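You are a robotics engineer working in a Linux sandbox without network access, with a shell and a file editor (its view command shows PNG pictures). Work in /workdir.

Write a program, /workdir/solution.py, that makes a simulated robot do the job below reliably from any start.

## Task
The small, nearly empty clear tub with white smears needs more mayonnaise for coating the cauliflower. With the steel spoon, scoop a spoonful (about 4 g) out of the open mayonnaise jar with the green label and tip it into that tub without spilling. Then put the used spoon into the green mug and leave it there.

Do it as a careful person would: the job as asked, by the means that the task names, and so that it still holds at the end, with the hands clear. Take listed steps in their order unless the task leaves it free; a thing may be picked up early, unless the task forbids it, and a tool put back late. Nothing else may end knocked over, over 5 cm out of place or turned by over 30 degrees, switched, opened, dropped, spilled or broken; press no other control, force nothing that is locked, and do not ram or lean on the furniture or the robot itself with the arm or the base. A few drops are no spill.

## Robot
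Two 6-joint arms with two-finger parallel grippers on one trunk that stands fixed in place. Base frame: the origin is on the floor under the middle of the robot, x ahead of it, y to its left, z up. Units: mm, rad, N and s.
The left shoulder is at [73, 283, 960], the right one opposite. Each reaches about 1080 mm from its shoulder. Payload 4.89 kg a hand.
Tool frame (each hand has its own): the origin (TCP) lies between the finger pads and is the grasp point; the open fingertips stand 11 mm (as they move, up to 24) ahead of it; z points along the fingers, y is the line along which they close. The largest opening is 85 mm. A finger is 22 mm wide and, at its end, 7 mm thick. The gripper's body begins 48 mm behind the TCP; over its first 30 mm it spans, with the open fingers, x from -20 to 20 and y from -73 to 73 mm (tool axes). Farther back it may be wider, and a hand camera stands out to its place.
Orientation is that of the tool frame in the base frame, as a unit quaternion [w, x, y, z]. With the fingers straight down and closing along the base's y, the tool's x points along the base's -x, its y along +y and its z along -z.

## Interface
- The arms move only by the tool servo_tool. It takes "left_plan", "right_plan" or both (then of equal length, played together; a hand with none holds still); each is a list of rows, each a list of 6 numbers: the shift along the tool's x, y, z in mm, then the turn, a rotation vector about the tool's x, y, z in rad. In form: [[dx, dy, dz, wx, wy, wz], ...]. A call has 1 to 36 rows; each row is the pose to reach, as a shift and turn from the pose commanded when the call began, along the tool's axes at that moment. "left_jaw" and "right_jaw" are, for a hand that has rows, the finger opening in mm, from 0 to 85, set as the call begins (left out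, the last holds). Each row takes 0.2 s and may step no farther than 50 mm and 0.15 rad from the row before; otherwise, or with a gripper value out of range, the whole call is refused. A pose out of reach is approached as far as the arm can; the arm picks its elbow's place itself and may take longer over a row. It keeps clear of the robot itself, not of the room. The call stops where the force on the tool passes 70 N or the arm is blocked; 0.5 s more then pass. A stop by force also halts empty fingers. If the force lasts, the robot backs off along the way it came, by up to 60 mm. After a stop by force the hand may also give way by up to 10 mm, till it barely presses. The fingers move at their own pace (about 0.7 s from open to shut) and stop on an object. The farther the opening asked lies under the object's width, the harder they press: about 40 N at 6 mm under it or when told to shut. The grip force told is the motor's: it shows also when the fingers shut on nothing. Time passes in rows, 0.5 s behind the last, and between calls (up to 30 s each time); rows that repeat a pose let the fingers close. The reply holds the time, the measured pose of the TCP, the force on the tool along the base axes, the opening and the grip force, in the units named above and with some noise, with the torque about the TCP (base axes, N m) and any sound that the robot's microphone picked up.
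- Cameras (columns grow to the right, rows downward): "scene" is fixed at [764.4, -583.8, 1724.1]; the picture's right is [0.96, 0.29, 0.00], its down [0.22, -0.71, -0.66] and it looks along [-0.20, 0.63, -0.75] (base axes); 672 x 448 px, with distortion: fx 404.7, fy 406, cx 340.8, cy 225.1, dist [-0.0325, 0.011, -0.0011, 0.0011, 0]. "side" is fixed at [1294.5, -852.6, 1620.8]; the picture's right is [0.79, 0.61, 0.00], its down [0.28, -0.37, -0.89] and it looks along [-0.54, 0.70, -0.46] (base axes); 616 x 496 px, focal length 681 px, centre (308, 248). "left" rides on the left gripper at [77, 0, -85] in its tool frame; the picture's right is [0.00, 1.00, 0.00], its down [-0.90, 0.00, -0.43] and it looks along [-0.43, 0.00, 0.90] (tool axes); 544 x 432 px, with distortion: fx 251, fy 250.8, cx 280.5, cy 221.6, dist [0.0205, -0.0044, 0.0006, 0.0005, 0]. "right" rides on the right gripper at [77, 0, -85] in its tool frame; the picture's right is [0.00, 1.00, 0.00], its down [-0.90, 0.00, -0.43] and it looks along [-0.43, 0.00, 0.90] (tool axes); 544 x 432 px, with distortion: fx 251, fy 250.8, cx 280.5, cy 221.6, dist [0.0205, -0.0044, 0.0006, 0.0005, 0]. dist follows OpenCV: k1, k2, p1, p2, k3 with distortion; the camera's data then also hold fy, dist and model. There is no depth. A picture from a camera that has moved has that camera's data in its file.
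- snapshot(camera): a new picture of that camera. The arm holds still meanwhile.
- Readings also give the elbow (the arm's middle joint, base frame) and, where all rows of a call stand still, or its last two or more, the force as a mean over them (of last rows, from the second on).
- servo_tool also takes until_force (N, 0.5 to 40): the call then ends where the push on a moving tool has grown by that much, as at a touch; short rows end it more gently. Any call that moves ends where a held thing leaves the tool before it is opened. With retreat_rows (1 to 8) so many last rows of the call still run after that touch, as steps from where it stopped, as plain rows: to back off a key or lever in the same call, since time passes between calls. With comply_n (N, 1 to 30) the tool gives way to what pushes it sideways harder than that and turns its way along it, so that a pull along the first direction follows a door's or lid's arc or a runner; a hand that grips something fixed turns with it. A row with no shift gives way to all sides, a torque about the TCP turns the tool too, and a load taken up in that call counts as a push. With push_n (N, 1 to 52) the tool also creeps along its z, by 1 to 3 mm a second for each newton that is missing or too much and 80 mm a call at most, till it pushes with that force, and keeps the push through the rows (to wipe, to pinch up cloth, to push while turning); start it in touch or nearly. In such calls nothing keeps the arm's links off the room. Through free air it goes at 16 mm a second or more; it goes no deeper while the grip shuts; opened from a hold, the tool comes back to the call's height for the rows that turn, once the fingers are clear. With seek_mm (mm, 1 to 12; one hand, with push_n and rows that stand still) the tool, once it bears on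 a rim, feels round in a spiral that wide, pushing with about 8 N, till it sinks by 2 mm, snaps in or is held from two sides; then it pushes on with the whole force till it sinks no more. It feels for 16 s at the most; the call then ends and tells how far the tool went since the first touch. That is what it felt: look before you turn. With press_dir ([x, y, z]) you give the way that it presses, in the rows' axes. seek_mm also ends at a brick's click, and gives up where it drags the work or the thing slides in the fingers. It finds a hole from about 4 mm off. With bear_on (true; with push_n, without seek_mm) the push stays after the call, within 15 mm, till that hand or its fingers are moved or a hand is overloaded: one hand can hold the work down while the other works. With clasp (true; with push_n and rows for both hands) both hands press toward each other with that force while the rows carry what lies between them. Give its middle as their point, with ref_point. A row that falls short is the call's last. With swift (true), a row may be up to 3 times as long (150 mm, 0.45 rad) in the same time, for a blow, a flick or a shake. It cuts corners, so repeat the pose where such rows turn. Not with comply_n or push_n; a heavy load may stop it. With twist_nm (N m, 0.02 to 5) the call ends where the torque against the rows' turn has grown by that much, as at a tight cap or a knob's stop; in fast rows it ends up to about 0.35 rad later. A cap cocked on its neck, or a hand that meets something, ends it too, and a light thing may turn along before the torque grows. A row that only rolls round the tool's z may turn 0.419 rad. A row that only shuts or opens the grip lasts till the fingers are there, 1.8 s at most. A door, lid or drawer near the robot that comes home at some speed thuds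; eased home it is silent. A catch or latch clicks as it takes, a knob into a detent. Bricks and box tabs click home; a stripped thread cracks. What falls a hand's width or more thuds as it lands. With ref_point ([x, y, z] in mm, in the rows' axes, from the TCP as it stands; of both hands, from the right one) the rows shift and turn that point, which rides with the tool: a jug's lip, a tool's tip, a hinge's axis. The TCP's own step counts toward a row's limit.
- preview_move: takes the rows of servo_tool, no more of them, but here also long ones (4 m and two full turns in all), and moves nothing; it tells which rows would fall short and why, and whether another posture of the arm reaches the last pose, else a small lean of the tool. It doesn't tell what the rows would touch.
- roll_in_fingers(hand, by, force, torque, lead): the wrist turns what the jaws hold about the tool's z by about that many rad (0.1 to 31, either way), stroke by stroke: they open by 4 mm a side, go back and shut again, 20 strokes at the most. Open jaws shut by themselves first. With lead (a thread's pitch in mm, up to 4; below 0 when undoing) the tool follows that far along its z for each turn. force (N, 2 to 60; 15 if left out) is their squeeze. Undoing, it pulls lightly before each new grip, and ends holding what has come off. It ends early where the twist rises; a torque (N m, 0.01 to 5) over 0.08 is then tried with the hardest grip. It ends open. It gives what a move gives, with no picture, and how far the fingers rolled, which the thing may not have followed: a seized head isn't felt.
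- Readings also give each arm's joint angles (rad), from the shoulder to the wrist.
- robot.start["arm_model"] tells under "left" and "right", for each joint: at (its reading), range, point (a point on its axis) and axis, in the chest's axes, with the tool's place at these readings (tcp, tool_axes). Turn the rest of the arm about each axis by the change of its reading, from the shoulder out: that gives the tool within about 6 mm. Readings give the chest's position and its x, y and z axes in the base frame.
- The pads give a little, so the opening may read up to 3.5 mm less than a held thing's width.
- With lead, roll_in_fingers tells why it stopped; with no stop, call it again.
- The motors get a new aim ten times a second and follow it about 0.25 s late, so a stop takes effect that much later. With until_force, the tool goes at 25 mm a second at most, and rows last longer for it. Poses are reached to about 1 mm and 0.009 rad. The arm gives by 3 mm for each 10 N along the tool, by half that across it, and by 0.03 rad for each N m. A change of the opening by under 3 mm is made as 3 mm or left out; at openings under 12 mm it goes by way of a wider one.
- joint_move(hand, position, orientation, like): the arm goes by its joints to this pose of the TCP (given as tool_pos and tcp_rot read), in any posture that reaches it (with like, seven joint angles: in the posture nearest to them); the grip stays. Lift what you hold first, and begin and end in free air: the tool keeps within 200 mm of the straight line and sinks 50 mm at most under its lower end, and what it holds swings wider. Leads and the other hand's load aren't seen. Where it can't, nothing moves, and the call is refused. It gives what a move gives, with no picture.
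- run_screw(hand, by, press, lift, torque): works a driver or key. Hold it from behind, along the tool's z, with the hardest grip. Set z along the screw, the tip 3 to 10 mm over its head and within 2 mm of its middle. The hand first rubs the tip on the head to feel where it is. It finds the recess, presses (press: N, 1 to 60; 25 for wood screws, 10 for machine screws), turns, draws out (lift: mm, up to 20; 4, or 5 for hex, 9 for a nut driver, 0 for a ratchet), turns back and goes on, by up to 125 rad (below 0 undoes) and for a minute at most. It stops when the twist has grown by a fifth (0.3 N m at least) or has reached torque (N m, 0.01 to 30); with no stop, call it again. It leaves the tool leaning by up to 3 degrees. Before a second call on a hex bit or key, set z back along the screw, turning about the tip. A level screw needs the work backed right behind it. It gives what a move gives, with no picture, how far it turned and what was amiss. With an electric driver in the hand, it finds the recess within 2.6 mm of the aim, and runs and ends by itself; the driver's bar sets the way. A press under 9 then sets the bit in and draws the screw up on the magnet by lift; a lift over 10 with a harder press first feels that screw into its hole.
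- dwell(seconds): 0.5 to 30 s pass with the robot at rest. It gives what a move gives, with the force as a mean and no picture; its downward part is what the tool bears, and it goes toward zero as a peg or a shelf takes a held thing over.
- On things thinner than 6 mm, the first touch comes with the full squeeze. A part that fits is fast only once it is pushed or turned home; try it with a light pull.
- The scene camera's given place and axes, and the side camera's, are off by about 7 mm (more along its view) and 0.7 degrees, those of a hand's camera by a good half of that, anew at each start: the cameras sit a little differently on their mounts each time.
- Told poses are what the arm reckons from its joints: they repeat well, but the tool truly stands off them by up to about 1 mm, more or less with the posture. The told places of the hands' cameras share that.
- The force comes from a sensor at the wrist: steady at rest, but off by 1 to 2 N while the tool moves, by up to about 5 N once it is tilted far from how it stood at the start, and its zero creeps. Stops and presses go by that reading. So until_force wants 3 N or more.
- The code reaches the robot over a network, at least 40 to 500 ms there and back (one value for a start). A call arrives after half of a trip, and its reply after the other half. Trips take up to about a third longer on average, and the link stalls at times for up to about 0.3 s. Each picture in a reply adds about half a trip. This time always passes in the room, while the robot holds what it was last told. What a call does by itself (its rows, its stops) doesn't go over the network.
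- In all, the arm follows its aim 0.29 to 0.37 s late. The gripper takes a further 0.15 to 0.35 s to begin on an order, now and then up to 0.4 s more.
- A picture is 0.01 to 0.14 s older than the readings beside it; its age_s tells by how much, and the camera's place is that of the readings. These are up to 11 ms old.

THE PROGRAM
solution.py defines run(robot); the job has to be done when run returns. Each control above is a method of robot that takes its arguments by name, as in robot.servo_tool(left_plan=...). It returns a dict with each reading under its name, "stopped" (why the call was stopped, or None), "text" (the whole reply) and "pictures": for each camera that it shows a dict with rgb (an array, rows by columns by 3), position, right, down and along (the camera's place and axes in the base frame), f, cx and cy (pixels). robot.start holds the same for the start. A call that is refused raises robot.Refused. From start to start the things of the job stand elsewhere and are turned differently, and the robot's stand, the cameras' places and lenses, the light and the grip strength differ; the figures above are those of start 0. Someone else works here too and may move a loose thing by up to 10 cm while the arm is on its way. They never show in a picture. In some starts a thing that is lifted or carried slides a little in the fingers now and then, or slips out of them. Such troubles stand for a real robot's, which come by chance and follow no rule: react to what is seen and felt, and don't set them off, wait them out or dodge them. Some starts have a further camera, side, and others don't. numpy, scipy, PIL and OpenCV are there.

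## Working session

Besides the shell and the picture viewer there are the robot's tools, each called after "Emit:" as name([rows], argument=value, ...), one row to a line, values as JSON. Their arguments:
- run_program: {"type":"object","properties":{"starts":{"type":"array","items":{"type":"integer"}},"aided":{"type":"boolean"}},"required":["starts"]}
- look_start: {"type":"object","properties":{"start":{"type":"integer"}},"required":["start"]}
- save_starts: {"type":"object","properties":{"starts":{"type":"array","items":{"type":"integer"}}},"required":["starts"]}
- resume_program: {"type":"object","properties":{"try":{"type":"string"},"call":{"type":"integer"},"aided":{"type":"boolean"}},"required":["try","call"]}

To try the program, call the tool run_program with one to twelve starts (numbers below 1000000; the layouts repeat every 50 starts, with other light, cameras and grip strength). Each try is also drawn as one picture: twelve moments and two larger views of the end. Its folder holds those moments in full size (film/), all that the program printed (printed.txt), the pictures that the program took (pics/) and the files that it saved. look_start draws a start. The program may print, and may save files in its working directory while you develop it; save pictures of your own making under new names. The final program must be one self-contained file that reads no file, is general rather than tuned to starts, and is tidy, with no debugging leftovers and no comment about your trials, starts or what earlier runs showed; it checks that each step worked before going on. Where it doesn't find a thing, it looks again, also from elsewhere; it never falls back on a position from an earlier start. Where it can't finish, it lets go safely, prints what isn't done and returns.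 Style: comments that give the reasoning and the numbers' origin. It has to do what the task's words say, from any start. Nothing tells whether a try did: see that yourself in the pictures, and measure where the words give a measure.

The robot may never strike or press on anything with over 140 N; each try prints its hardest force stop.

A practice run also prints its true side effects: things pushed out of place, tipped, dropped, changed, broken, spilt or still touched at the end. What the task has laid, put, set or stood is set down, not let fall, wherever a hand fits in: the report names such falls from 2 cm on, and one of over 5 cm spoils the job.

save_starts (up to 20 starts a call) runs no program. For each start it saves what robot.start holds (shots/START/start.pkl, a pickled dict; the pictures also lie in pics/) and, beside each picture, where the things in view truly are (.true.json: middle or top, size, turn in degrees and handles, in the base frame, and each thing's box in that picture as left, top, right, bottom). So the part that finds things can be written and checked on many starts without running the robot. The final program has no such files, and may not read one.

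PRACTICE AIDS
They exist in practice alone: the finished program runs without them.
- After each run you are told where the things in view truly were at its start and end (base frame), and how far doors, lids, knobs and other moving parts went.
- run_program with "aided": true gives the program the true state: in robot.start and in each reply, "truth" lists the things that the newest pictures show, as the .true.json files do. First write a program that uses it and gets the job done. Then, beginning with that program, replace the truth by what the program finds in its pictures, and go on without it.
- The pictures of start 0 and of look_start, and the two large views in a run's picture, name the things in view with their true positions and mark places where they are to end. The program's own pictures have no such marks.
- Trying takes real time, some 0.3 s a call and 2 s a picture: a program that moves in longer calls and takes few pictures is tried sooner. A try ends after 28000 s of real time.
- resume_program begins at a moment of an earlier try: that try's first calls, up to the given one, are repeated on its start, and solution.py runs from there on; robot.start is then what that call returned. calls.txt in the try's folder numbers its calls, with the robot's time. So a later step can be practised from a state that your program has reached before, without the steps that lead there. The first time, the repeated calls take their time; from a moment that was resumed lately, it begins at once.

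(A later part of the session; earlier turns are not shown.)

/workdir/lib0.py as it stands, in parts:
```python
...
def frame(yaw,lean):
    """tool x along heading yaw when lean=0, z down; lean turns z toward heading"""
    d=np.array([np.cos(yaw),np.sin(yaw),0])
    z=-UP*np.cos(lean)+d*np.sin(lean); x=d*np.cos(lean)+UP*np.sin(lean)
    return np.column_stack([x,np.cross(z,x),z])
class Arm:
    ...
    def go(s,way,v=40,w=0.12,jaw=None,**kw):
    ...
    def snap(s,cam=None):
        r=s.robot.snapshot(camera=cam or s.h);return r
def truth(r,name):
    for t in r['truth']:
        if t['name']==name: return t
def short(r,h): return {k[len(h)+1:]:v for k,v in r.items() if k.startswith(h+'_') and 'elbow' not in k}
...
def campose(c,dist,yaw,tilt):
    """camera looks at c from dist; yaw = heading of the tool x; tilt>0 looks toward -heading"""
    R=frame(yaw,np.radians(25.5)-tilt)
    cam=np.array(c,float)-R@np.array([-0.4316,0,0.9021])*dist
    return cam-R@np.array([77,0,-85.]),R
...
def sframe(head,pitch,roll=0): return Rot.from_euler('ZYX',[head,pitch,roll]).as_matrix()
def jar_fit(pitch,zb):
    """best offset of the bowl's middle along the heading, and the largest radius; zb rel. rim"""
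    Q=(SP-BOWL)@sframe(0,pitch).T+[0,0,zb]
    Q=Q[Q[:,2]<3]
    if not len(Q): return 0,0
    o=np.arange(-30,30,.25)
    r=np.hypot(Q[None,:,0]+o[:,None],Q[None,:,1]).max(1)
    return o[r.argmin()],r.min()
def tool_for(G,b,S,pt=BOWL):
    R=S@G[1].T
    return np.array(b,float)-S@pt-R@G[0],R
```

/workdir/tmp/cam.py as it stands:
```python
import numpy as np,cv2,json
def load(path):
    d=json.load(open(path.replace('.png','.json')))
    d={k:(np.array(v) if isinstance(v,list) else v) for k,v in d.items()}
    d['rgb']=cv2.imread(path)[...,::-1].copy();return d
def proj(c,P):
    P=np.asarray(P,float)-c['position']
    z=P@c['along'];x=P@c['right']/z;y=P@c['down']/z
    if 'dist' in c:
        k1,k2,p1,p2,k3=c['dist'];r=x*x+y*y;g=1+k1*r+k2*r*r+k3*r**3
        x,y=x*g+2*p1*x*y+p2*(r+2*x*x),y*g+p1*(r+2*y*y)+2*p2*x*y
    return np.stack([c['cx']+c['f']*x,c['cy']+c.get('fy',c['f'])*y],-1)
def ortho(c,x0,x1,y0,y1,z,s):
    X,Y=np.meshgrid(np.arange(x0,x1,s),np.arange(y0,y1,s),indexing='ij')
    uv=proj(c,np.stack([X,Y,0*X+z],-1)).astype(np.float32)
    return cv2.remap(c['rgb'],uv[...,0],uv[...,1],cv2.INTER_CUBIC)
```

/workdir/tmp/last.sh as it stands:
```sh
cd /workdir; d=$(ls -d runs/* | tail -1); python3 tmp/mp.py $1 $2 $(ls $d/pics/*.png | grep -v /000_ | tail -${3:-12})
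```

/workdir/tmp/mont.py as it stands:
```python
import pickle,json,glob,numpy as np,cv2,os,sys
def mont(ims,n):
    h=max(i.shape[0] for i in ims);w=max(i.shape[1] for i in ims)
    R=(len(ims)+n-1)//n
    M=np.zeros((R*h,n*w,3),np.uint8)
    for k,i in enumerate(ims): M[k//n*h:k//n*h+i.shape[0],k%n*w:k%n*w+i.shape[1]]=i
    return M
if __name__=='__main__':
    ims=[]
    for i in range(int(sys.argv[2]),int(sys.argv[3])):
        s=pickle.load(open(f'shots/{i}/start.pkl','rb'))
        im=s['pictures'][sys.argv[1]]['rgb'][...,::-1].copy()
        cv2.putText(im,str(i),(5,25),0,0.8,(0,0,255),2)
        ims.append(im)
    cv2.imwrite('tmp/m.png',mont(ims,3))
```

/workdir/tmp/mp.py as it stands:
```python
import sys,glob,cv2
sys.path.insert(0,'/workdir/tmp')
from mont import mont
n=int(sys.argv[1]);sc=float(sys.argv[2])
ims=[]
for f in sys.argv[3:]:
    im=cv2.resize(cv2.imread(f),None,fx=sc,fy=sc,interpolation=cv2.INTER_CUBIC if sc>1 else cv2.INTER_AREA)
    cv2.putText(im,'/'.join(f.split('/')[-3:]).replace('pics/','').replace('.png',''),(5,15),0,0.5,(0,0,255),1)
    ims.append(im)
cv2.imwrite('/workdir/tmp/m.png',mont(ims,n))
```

View /workdir/tmp/m.png

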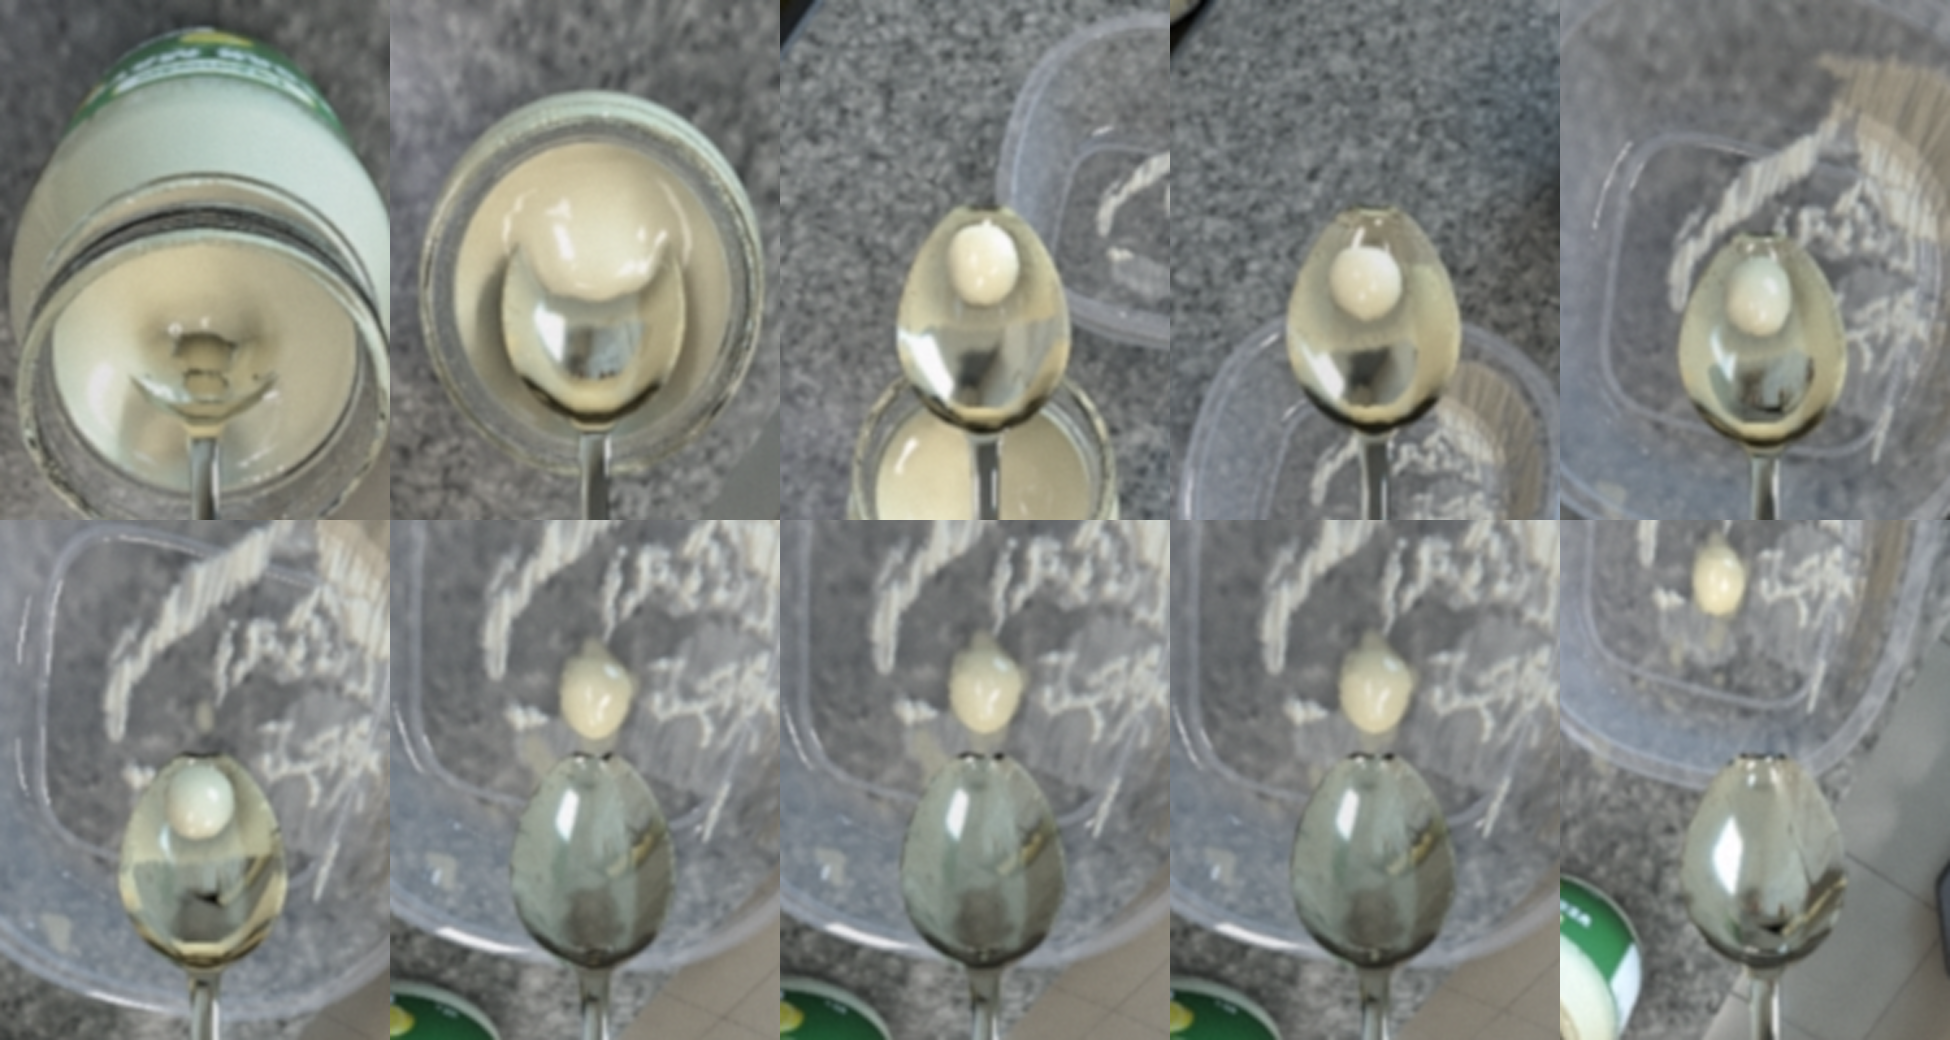

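View /workdir/runs/007_start10/film.png

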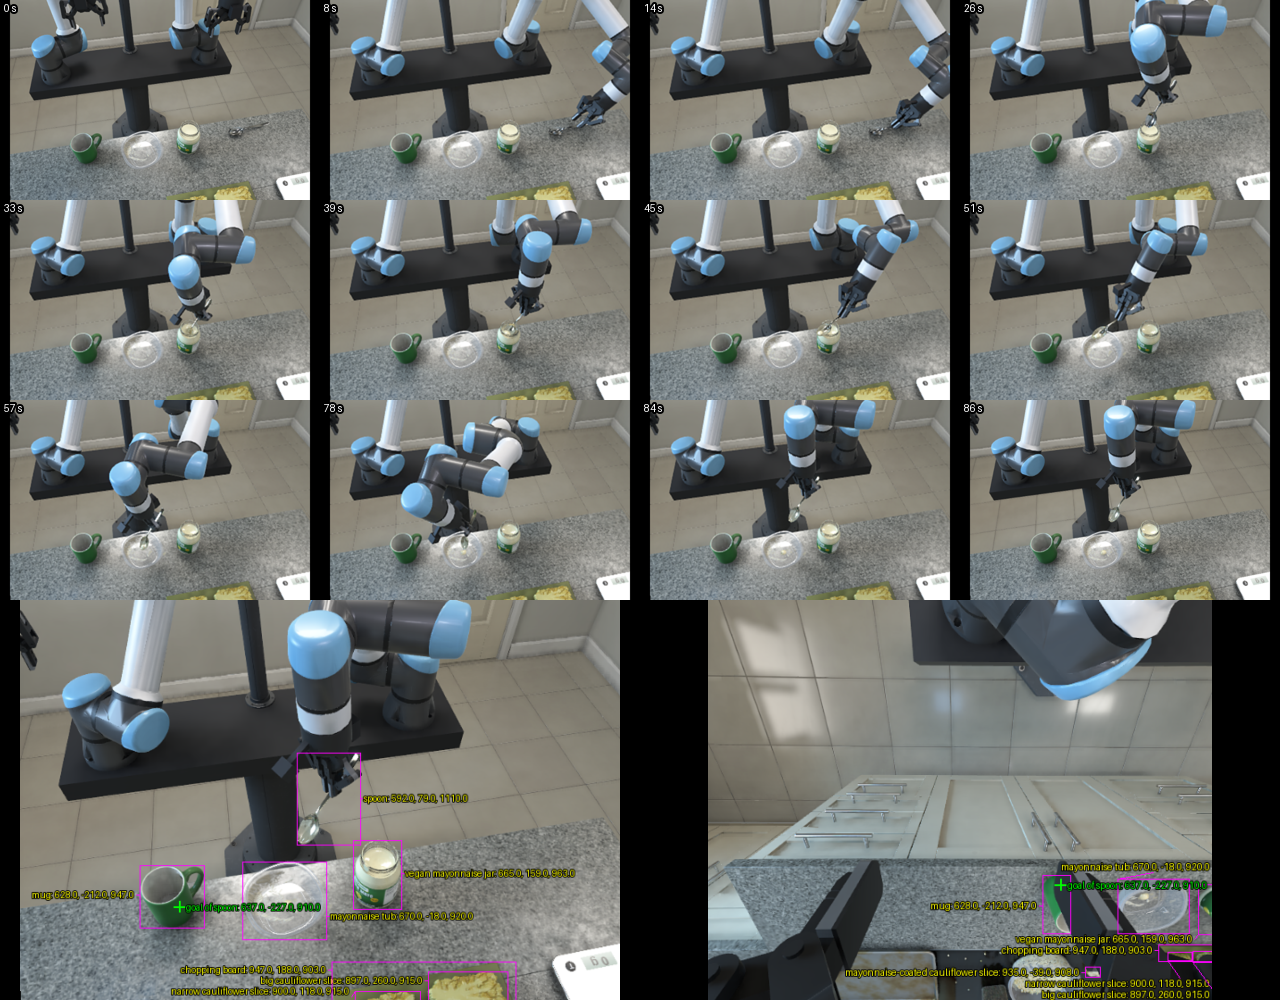

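```bash
cd /workdir; head -22 runs/007_start10/calls.txt; cat > e5.py <<'E'
G=(np.array([10.17072535, -0.07016763, 41.35470254]), np.array([[ 8.16629115e-01, -3.78847460e-03,  5.77150359e-01],[ 3.87339952e-04, -9.99974634e-01, -7.11199694e-03],[ 5.77162662e-01,  6.03141716e-03, -8.16606933e-01]]))
def run(robot):
    L=Arm(robot,'left')
    head=np.radians(-60);d=np.array([np.cos(head),np.sin(head),0])
    def show():
        r=L.snap();print(truth(r,'spoon'));return r
    jar=np.array([665,159,1026.])
    def at(pitch,zb,o=None): return tool_for(G,jar+d*(jar_fit(np.radians(pitch),min(zb,-5))[0] if o is None else o)+[0,0,zb],sframe(head,np.radians(pitch)))
    PATH
    show()
    S=np.array([960,500,0.])
    L.go([tool_for(G,S+[0,0,1060],sframe(head,0))],v=25);r=show()
    L.go([tool_for(G,S+[0,0,975],sframe(head,0))],v=25);r=show()
    L.go([tool_for(G,S+[0,0,965],sframe(head,0,1.6))],v=25);robot.dwell(seconds=3);r=show()
    L.go([tool_for(G,S+[-30,40,1000],sframe(head,0,0))],v=25);r=show()
    robot.snapshot(camera='scene')
E
cat > mk.py <<'E'
import sys
open('solution.py','w').write(open('lib0.py').read()+open(sys.argv[1]).read().replace('PATH',sys.argv[2]))
E
python3 mk.py e5.py "L.go([at(60,0,-5),at(62,-30,-5),at(62,-52,5)],v=8);L.go([at(50,-40),at(42,-32),at(35,-24),at(30,-18),at(25,-10),at(20,0),at(10,10),at(0,25)],v=6,w=.06)"
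```

```text
1 2.4 s servo_tool
2 8.2 s servo_tool
3 8.3 s snapshot
4 11.2 s servo_tool
5 12.2 s servo_tool
6 14.0 s servo_tool
7 14.1 s snapshot
8 15.5 s servo_tool
9 15.6 s snapshot
10 17.9 s servo_tool
11 20.8 s servo_tool
12 22.9 s dwell
13 23.0 s snapshot
14 23.2 s snapshot
15 24.2 s servo_tool
16 26.3 s dwell
17 26.5 s snapshot
18 26.6 s snapshot
19 31.1 s servo_tool
20 33.2 s dwell
21 33.4 s snapshot
22 33.5 s snapshot
```

Emit:
resume_program(try="runs/007_start10", call=15, aided=true)

```text
start 10: the program ran to its end; ended at 50 s after 13 calls; force stops 0; side effects: spilled 9 ml or g; spoon is still touched; something was spilt; picture: runs/008_start10/film.png
truly, at the start (base frame, mm): spoon middle [638.0, 428.0, 909.0], turned -83.0 degrees; vegan mayonnaise jar middle [665.0, 159.0, 963.0], turned 26.0 degrees; mayonnaise tub middle [670.0, -18.0, 920.0], turned 17.0 degrees; mug middle [628.0, -212.0, 947.0], turned 122.0 degrees
truly, at the end (base frame, mm): spoon middle [898.0, 597.0, 988.0], turned -60.0 degrees; vegan mayonnaise jar middle [665.0, 159.0, 963.0], turned 26.0 degrees; mayonnaise tub middle [670.0, -18.0, 920.0], turned 17.0 degrees; mug middle [628.0, -212.0, 947.0], turned 122.0 degrees; kitchen scale middle [970.0, 510.0, 909.0], turned -90.0 degrees; kitchen scale tare button middle [884.0, 455.0, 919.0], slid to -0.0 (shut 0.0, open 2.0); cooker oven dial middle [880.0, 790.0, 857.0], turned to 0.0 degrees (shut 0.0, open 260.0); top left drawer unit drawer middle [807.0, 450.0, 780.0], slid to 0.0 (shut 0.0, open 475.0); cooker front right knob middle [880.0, 894.0, 857.0], turned to 180.0 degrees (shut 180.0, open 0.0); silicone spatula middle [1200.0, 503.0, 904.0], turned -90.0 degrees;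 big cauliflower slice middle [897.0, 260.0, 915.0], turned 82.0 degrees; broad cauliflower slice middle [995.0, 262.0, 915.0], turned 96.0 degrees; cooker back right knob middle [880.0, 998.0, 857.0], turned to 180.0 degrees (shut 180.0, open 0.0); second left drawer unit drawer middle [807.0, 450.0, 636.0], slid to 0.0 (shut 0.0, open 475.0)
truly, parts that move: top left drawer unit drawer slides from 0 (shut) to 475 (open) mm: 0 at the start, 0 to 0 on the way, 0 at the end; kitchen scale tare button slides from 0 (shut) to 2 (open) mm: -0 at the start, -0 to -0 on the way, -0 at the end; second left drawer unit drawer slides from 0 (shut) to 475 (open) mm: 0 at the start, 0 to 0 on the way, 0 at the end; cooker oven dial turns from 0 (shut) to 260 (open) degrees: 0 at the start, 0 to 0 on the way, 0 at the end; cooker front right knob turns from 180 (shut) to 0 (open) degrees: 180 at the start, 180 to 180 on the way, 180 at the end; cooker back right knob turns from 180 (shut) to 0 (open) degrees: 180 at the start, 180 to 180 on the way, 180 at the end
{'name': 'spoon', 'centre': [648.0, 189.0, 1044.0], 'size': [189.0, 39.0, 18.0], 'yaw': -60.0, 'tilt': 7, 'foot_top_z': [1024.0, 1065.0], 'handles': [[634.0, 211.0, 1047.0]]}
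{'name': 'spoon', 'centre': [928.0, 556.0, 1050.0], 'size': [189.0, 39.0, 18.0], 'yaw': -60.0, 'tilt': 10, 'foot_top_z': [1025.0, 1075.0], 'handles': [[914.0, 578.0, 1053.0]]}
{'name': 'spoon', 'centre': [927.0, 556.0, 964.0], 'size': [189.0, 39.0, 18.0], 'yaw': -60.0, 'tilt': 13, 'foot_top_z': [934.0, 994.0], 'handles': [[914.0, 578.0, 969.0]]}
STOP stopped in row 12 (left hand): the arm was blocked (forearm on something outside); the commanded pose is now the measured one
{'name': 'spoon', 'centre': [938.0, 562.0, 964.0], 'size': [189.0, 39.0, 18.0], 'yaw': -49.0, 'tilt': 69, 'foot_top_z': [934.0, 994.0], 'handles': [[921.0, 582.0, 966.0]]}
{'name': 'spoon', 'centre': [898.0, 597.0, 988.0], 'size': [189.0, 39.0, 18.0], 'yaw': -60.0, 'tilt': 13, 'foot_top_z': [958.0, 1018.0], 'handles': [[885.0, 619.0, 993.0]]}
```

```bash
sh /workdir/tmp/last.sh 3 1.2 6
```

```text
(no output)
```

View /workdir/tmp/m.png

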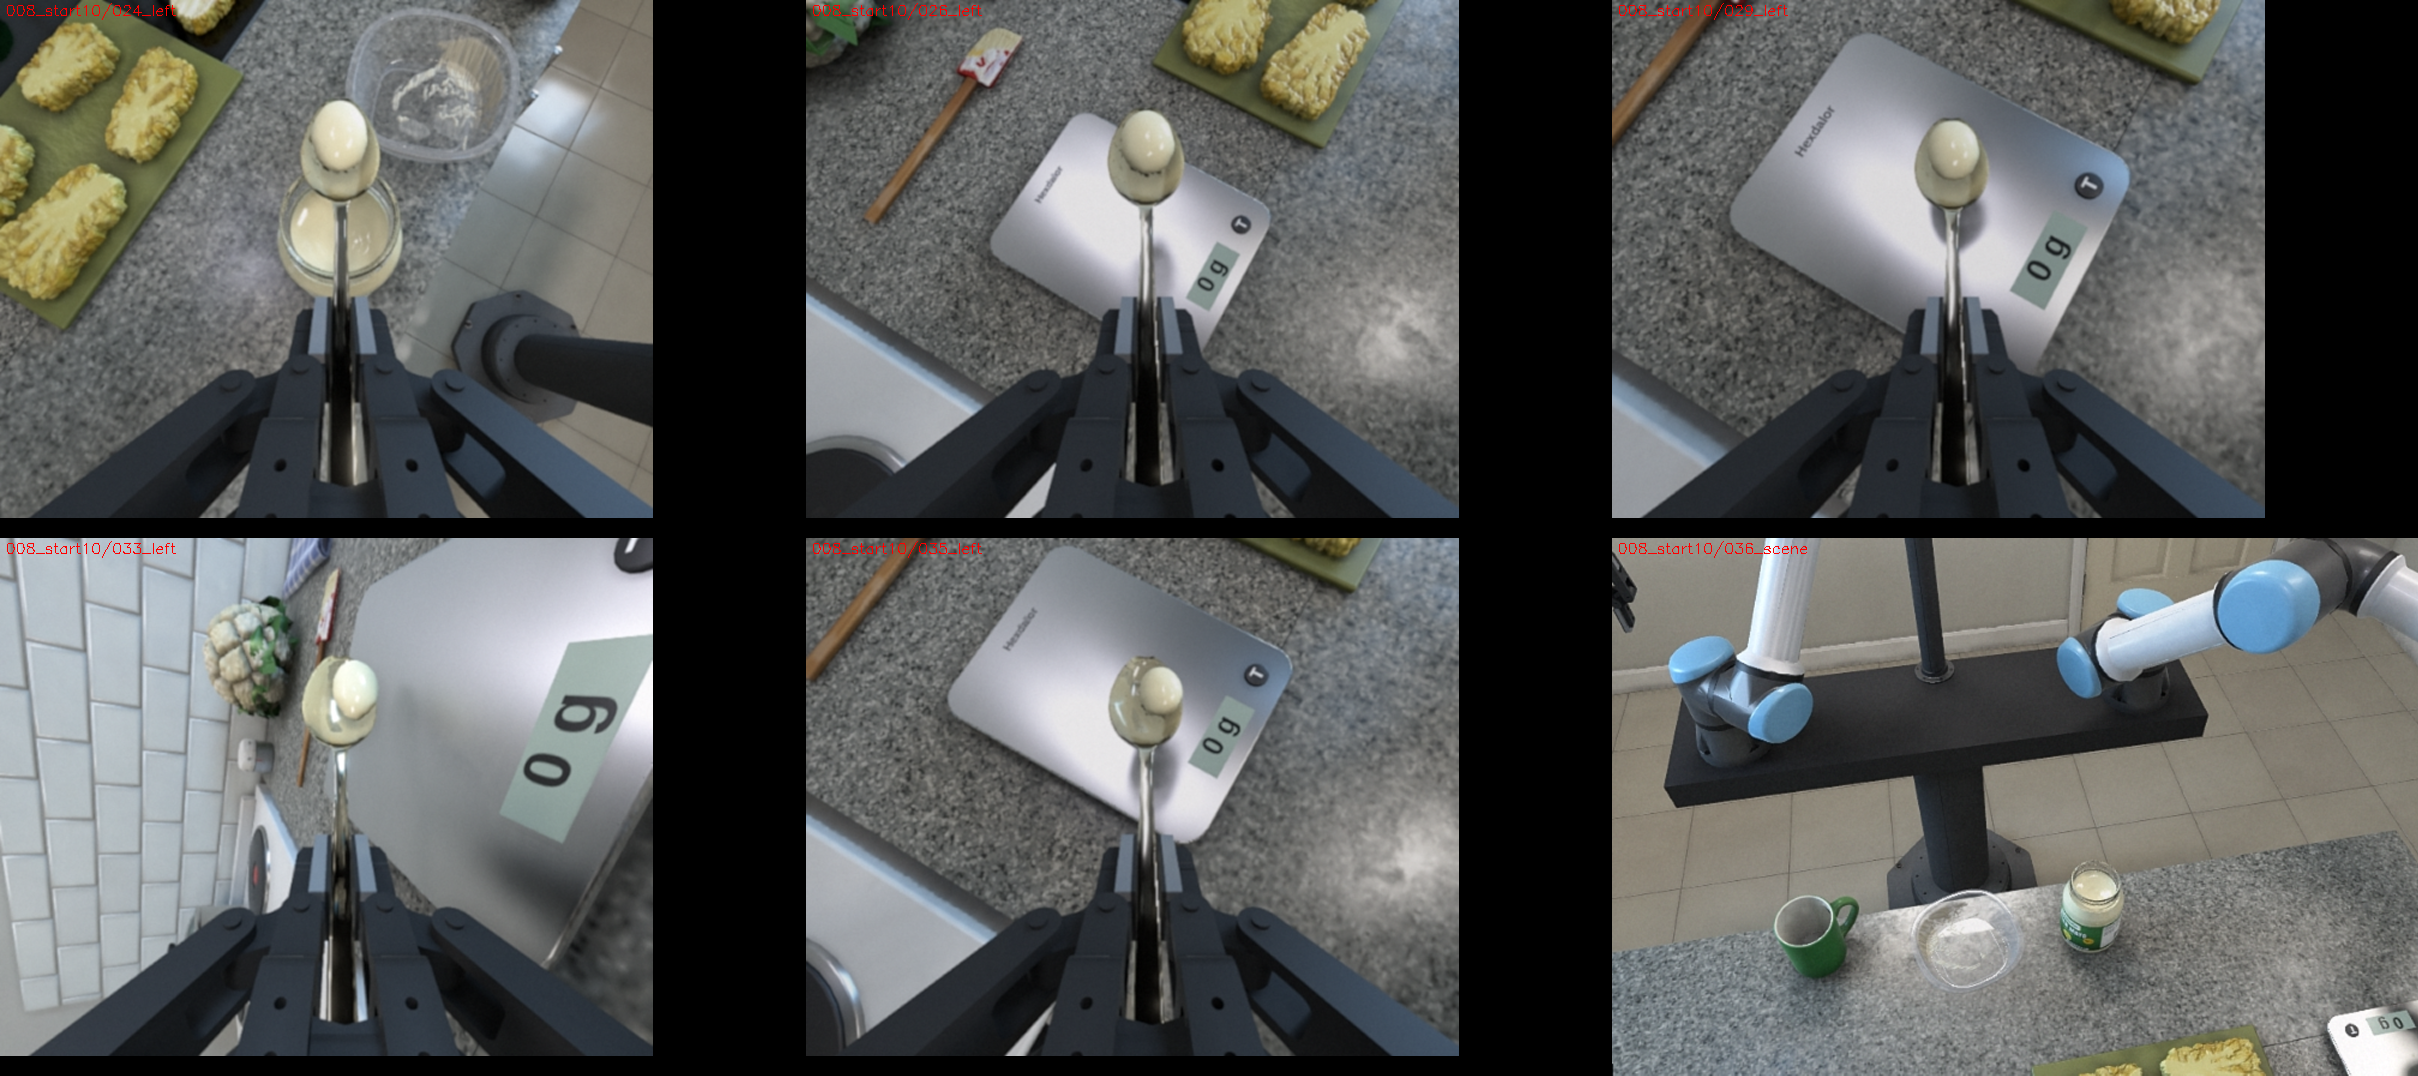

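```bash
cd /workdir; python3 - <<'E'
s=open('e5.py').read()
s=s[:s.index("    S=np.array")]+"    robot.dwell(seconds=3);show()\n"
open('e6.py','w').write(s)
E
python3 mk.py e6.py "L.go([at(60,0,-5),at(62,-30,-5),at(62,-52,5)],v=8);L.go([at(50,-40),at(42,-32),at(35,-24),at(30,-18),at(25,-10),at(20,0),at(10,10),at(0,25)],v=6,w=.06)"
```

```text
(no output)
```

Emit:
resume_program(try="runs/007_start10", call=15, aided=true)

```text
start 10: the program ran to its end; ended at 37 s after 5 calls; force stops 0; side effects: spilled 10 ml or g; spoon is still touched; something was spilt; picture: runs/009_start10/film.png
truly, at the start (base frame, mm): spoon middle [638.0, 428.0, 909.0], turned -83.0 degrees; vegan mayonnaise jar middle [665.0, 159.0, 963.0], turned 26.0 degrees; mayonnaise tub middle [670.0, -18.0, 920.0], turned 17.0 degrees; mug middle [628.0, -212.0, 947.0], turned 122.0 degrees
truly, at the end (base frame, mm): spoon middle [648.0, 189.0, 1044.0], turned -60.0 degrees; vegan mayonnaise jar middle [665.0, 159.0, 963.0], turned 26.0 degrees; mayonnaise tub middle [670.0, -18.0, 920.0], turned 17.0 degrees; mug middle [628.0, -212.0, 947.0], turned 122.0 degrees; big cauliflower slice middle [897.0, 260.0, 915.0], turned 82.0 degrees; narrow cauliflower slice middle [900.0, 118.0, 915.0], turned -82.0 degrees; chopping board middle [947.0, 188.0, 903.0], turned -90.0 degrees; kitchen scale tare button middle [884.0, 455.0, 919.0], slid to -0.0 (shut 0.0, open 2.0); broad cauliflower slice middle [995.0, 262.0, 915.0], turned 96.0 degrees; small cauliflower slice middle [997.0, 125.0, 915.0], turned -100.0 degrees; top left drawer unit drawer middle [807.0, 450.0, 780.0], slid to 0.0 (shut 0.0, open 475.0); mayonnaise-coated cauliflower slice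 middle [935.0, -39.0, 908.0], turned -84.0 degrees
truly, parts that move: kitchen scale tare button slides from 0 (shut) to 2 (open) mm: -0 at the start, -0 to -0 on the way, -0 at the end; top left drawer unit drawer slides from 0 (shut) to 475 (open) mm: 0 at the start, 0 to 0 on the way, 0 at the end
{'name': 'spoon', 'centre': [648.0, 189.0, 1044.0], 'size': [189.0, 39.0, 18.0], 'yaw': -60.0, 'tilt': 7, 'foot_top_z': [1024.0, 1065.0], 'handles': [[634.0, 211.0, 1047.0]]}
{'name': 'spoon', 'centre': [648.0, 189.0, 1044.0], 'size': [189.0, 39.0, 18.0], 'yaw': -60.0, 'tilt': 7, 'foot_top_z': [1024.0, 1065.0], 'handles': [[634.0, 211.0, 1047.0]]}
```

```bash
cd /workdir; python3 tmp/mp.py 4 1.0 runs/008_start10/film/* ; ls runs/008_start10/film
```

```text
00_0s.png
01_8s.png
02_14s.png
03_14s.png
04_21s.png
05_28s.png
06_33s.png
07_38s.png
08_47s.png
09_47s.png
10_50s.png
11_50s.png
```

```bash
cd /workdir; cat > e7.py <<'E'
def run(robot):
    L=Arm(robot,'left');Rr=Arm(robot,'right')
    P=np.array([520,130,1230.])
    L.go([(P,frame(np.pi,0))],jaw=30)
    Rr.go([campose(P+[0,0,90],330,-np.pi/2,np.radians(80))]);Rr.snap();print(short(Rr.r,'left'),short(Rr.r,'right'))
    L.go([(P,frame(np.pi/2,0))]);Rr.snap();print(short(L.r,'left'))
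    L.go([(P,frame(np.pi/2,0))]*5,jaw=0);Rr.snap();print(short(L.r,'left'))
    print(robot.start['arm_model'])
E
cat lib0.py e7.py > solution.py
```

```text
(no output)
```

Emit:
run_program(starts=[6], aided=true)

```text
start 6: the program ran to its end; ended at 12 s after 7 calls; force stops 0; side effects: none; picture: runs/010_start6/film.png
truly, at the start (base frame, mm): spoon middle [712.0, 533.0, 909.0], turned 165.0 degrees; vegan mayonnaise jar middle [669.0, 114.0, 963.0], turned 0.0 degrees; mayonnaise tub middle [737.0, -27.0, 920.0], turned 84.0 degrees; mug middle [750.0, -209.0, 947.0], turned 144.0 degrees
truly, at the end (base frame, mm): spoon middle [712.0, 533.0, 909.0], turned 165.0 degrees; vegan mayonnaise jar middle [669.0, 114.0, 963.0], turned 0.0 degrees; mayonnaise tub middle [737.0, -27.0, 920.0], turned 84.0 degrees; mug middle [750.0, -209.0, 947.0], turned 144.0 degrees
{'tool_pos': [519.5, 130.0, 1230.0], 'tcp_rot': [-0.001, -0.001, 1.0, -0.002], 'ft_force': [-0.5, -0.2, 0.0], 'torque': [0.05, -0.05, -0.01], 'opening': 30.5, 'grasp_force': 0.0, 'joint angles': [0.312, 0.106, 0.0, 1.234, 1.34, 1.567, 0.314]} {'tool_pos': [520.6, -80.8, 1390.7], 'tcp_rot': [0.324, -0.628, 0.63, 0.322], 'ft_force': [-1.1, 0.4, -0.5], 'torque': [0.01, -0.1, -0.09], 'opening': 85.2, 'grasp_force': 0.2, 'joint angles': [0.017, -0.005, 0.0, 1.203, 1.227, 0.621, -1.534]}
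{'tool_pos': [520.2, 129.9, 1229.5], 'tcp_rot': [0.001, 0.708, 0.706, -0.001], 'ft_force': [-0.2, -0.4, -0.1], 'torque': [0.07, -0.01, -0.02], 'opening': 30.5, 'grasp_force': 0.0, 'joint angles': [0.312, 0.106, 0.0, 1.236, 1.342, 1.569, -1.26]}
{'tool_pos': [520.2, 130.0, 1229.6], 'tcp_rot': [0.001, 0.707, 0.707, -0.001], 'ft_force': [-0.3, -0.2, -0.4], 'mean force': [-0.29, -0.22, -0.27], 'torque': [0.04, -0.02, -0.02], 'opening': 0.0, 'grasp_force': 17.5, 'joint angles': [0.312, 0.106, 0.0, 1.236, 1.342, 1.571, -1.257]}
{'left': {'at': [-0.0829, -0.18396, 0.0, 1.40953, 1.22627, 1.57097, -0.0829], 'range': [[-2.96706, 2.96706], [-1.65806, 1.95477], [0.0, 0.0], [0.03491, 2.86234], [-1.15192, 4.76475], [-2.96706, 2.96706], [-3.05433, 3.05433]], 'point': [[60.0, 420.0, 0.0], [71.4, 282.5, 0.0], [71.4, 282.5, 0.0], [-16.9, 406.6, 417.8], [350.7, 437.1, 550.5], [361.2, 310.5, 550.5], [460.9, 318.8, 450.6]], 'axis': [[0.0, 0.0, -1.0], [-0.0827, 0.9966, 0.0], [0.0, 0.0, 0.0], [-0.0827, 0.9966, 0.0], [0.0827, -0.9966, 0.0], [0.9966, 0.0827, 0.0007], [-0.0007, -0.0002, 1.0]], 'slides': [False, False, False, False, False, False, False], 'tcp': [461.0, 318.9, 308.5], 'tool_axes': [[-1.0, 0.0001, -0.0007], [0.0001, 1.0, 0.0002], [0.0007, 0.0002, -1.0]]}, 'right': {'at': [0.4475, -0.13875, 0.0, 1.33256, 1.19346, 1.57062, 0.44733], 'range': [[-2.96706, 2.96706], [-1.65806, 1.95477], [0.0, 0.0], [0.03491, 2.86234], [-1.15192, 4.76475], [-2.96706, 2.96706], [-3.05433, 3.05433]], 'point': [[60.0, -420.0, 0.0], [0.3, -295.6, 0.0], [0.3, -295.6, 0.0], [4.0, -439.1, 420.9], [332.5, -281.4, 565.2], [277.6, -166.9, 565.2], [367.7, -123.6, 465.2]], 'axis': [[0.0, 0.0, 1.0], [-0.4328, 0.9015, 0.0], [0.0, 0.0, 0.0], [-0.4328, 0.9015, 0.0], [0.4328, -0.9015, 0.0], [-0.9015, -0.4328, 0.0003], [-0.0003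, 0.0001, -1.0]], 'slides': [False, False, False, False, False, False, False], 'tcp': [367.6, -123.6, 323.2], 'tool_axes': [[-1.0, -0.0002, 0.0003], [-0.0002, 1.0, 0.0001], [-0.0003, 0.0001, -1.0]]}}
```

```bash
cd /workdir; cat > tmp/t.py <<'E'
import sys,glob;sys.path.insert(0,'tmp')
from cam import *
from mont import mont
ims=[];S=2.5
for f in sorted(glob.glob(sorted(glob.glob('runs/*'))[-1]+'/pics/*right.png'))[1:]:
    c=load(f)
    s,t=np.meshgrid(np.arange(-130,130,1/S),np.arange(340,-40,-1/S))
    P=np.array([520,130,1230.])+s[...,None]*[1,0,0]+t[...,None]*[0,0,1]
    uv=proj(c,P).astype(np.float32)
    im=cv2.remap(c['rgb'][...,::-1].copy(),uv[...,0],uv[...,1],cv2.INTER_CUBIC)
    im=np.clip(im*1.4,0,255).astype(np.uint8)
    for a in range(-120,130,20):
        for b in range(-40,340,20): cv2.circle(im,(int((a+130)*S),int((340-b)*S)),2 if a%100 or b%100 else 4,(0,0,255),-1)
    ims.append(im)
cv2.imwrite('tmp/m.png',mont(ims,3))
E
python3 tmp/t.py
```

```text
(no output)
```

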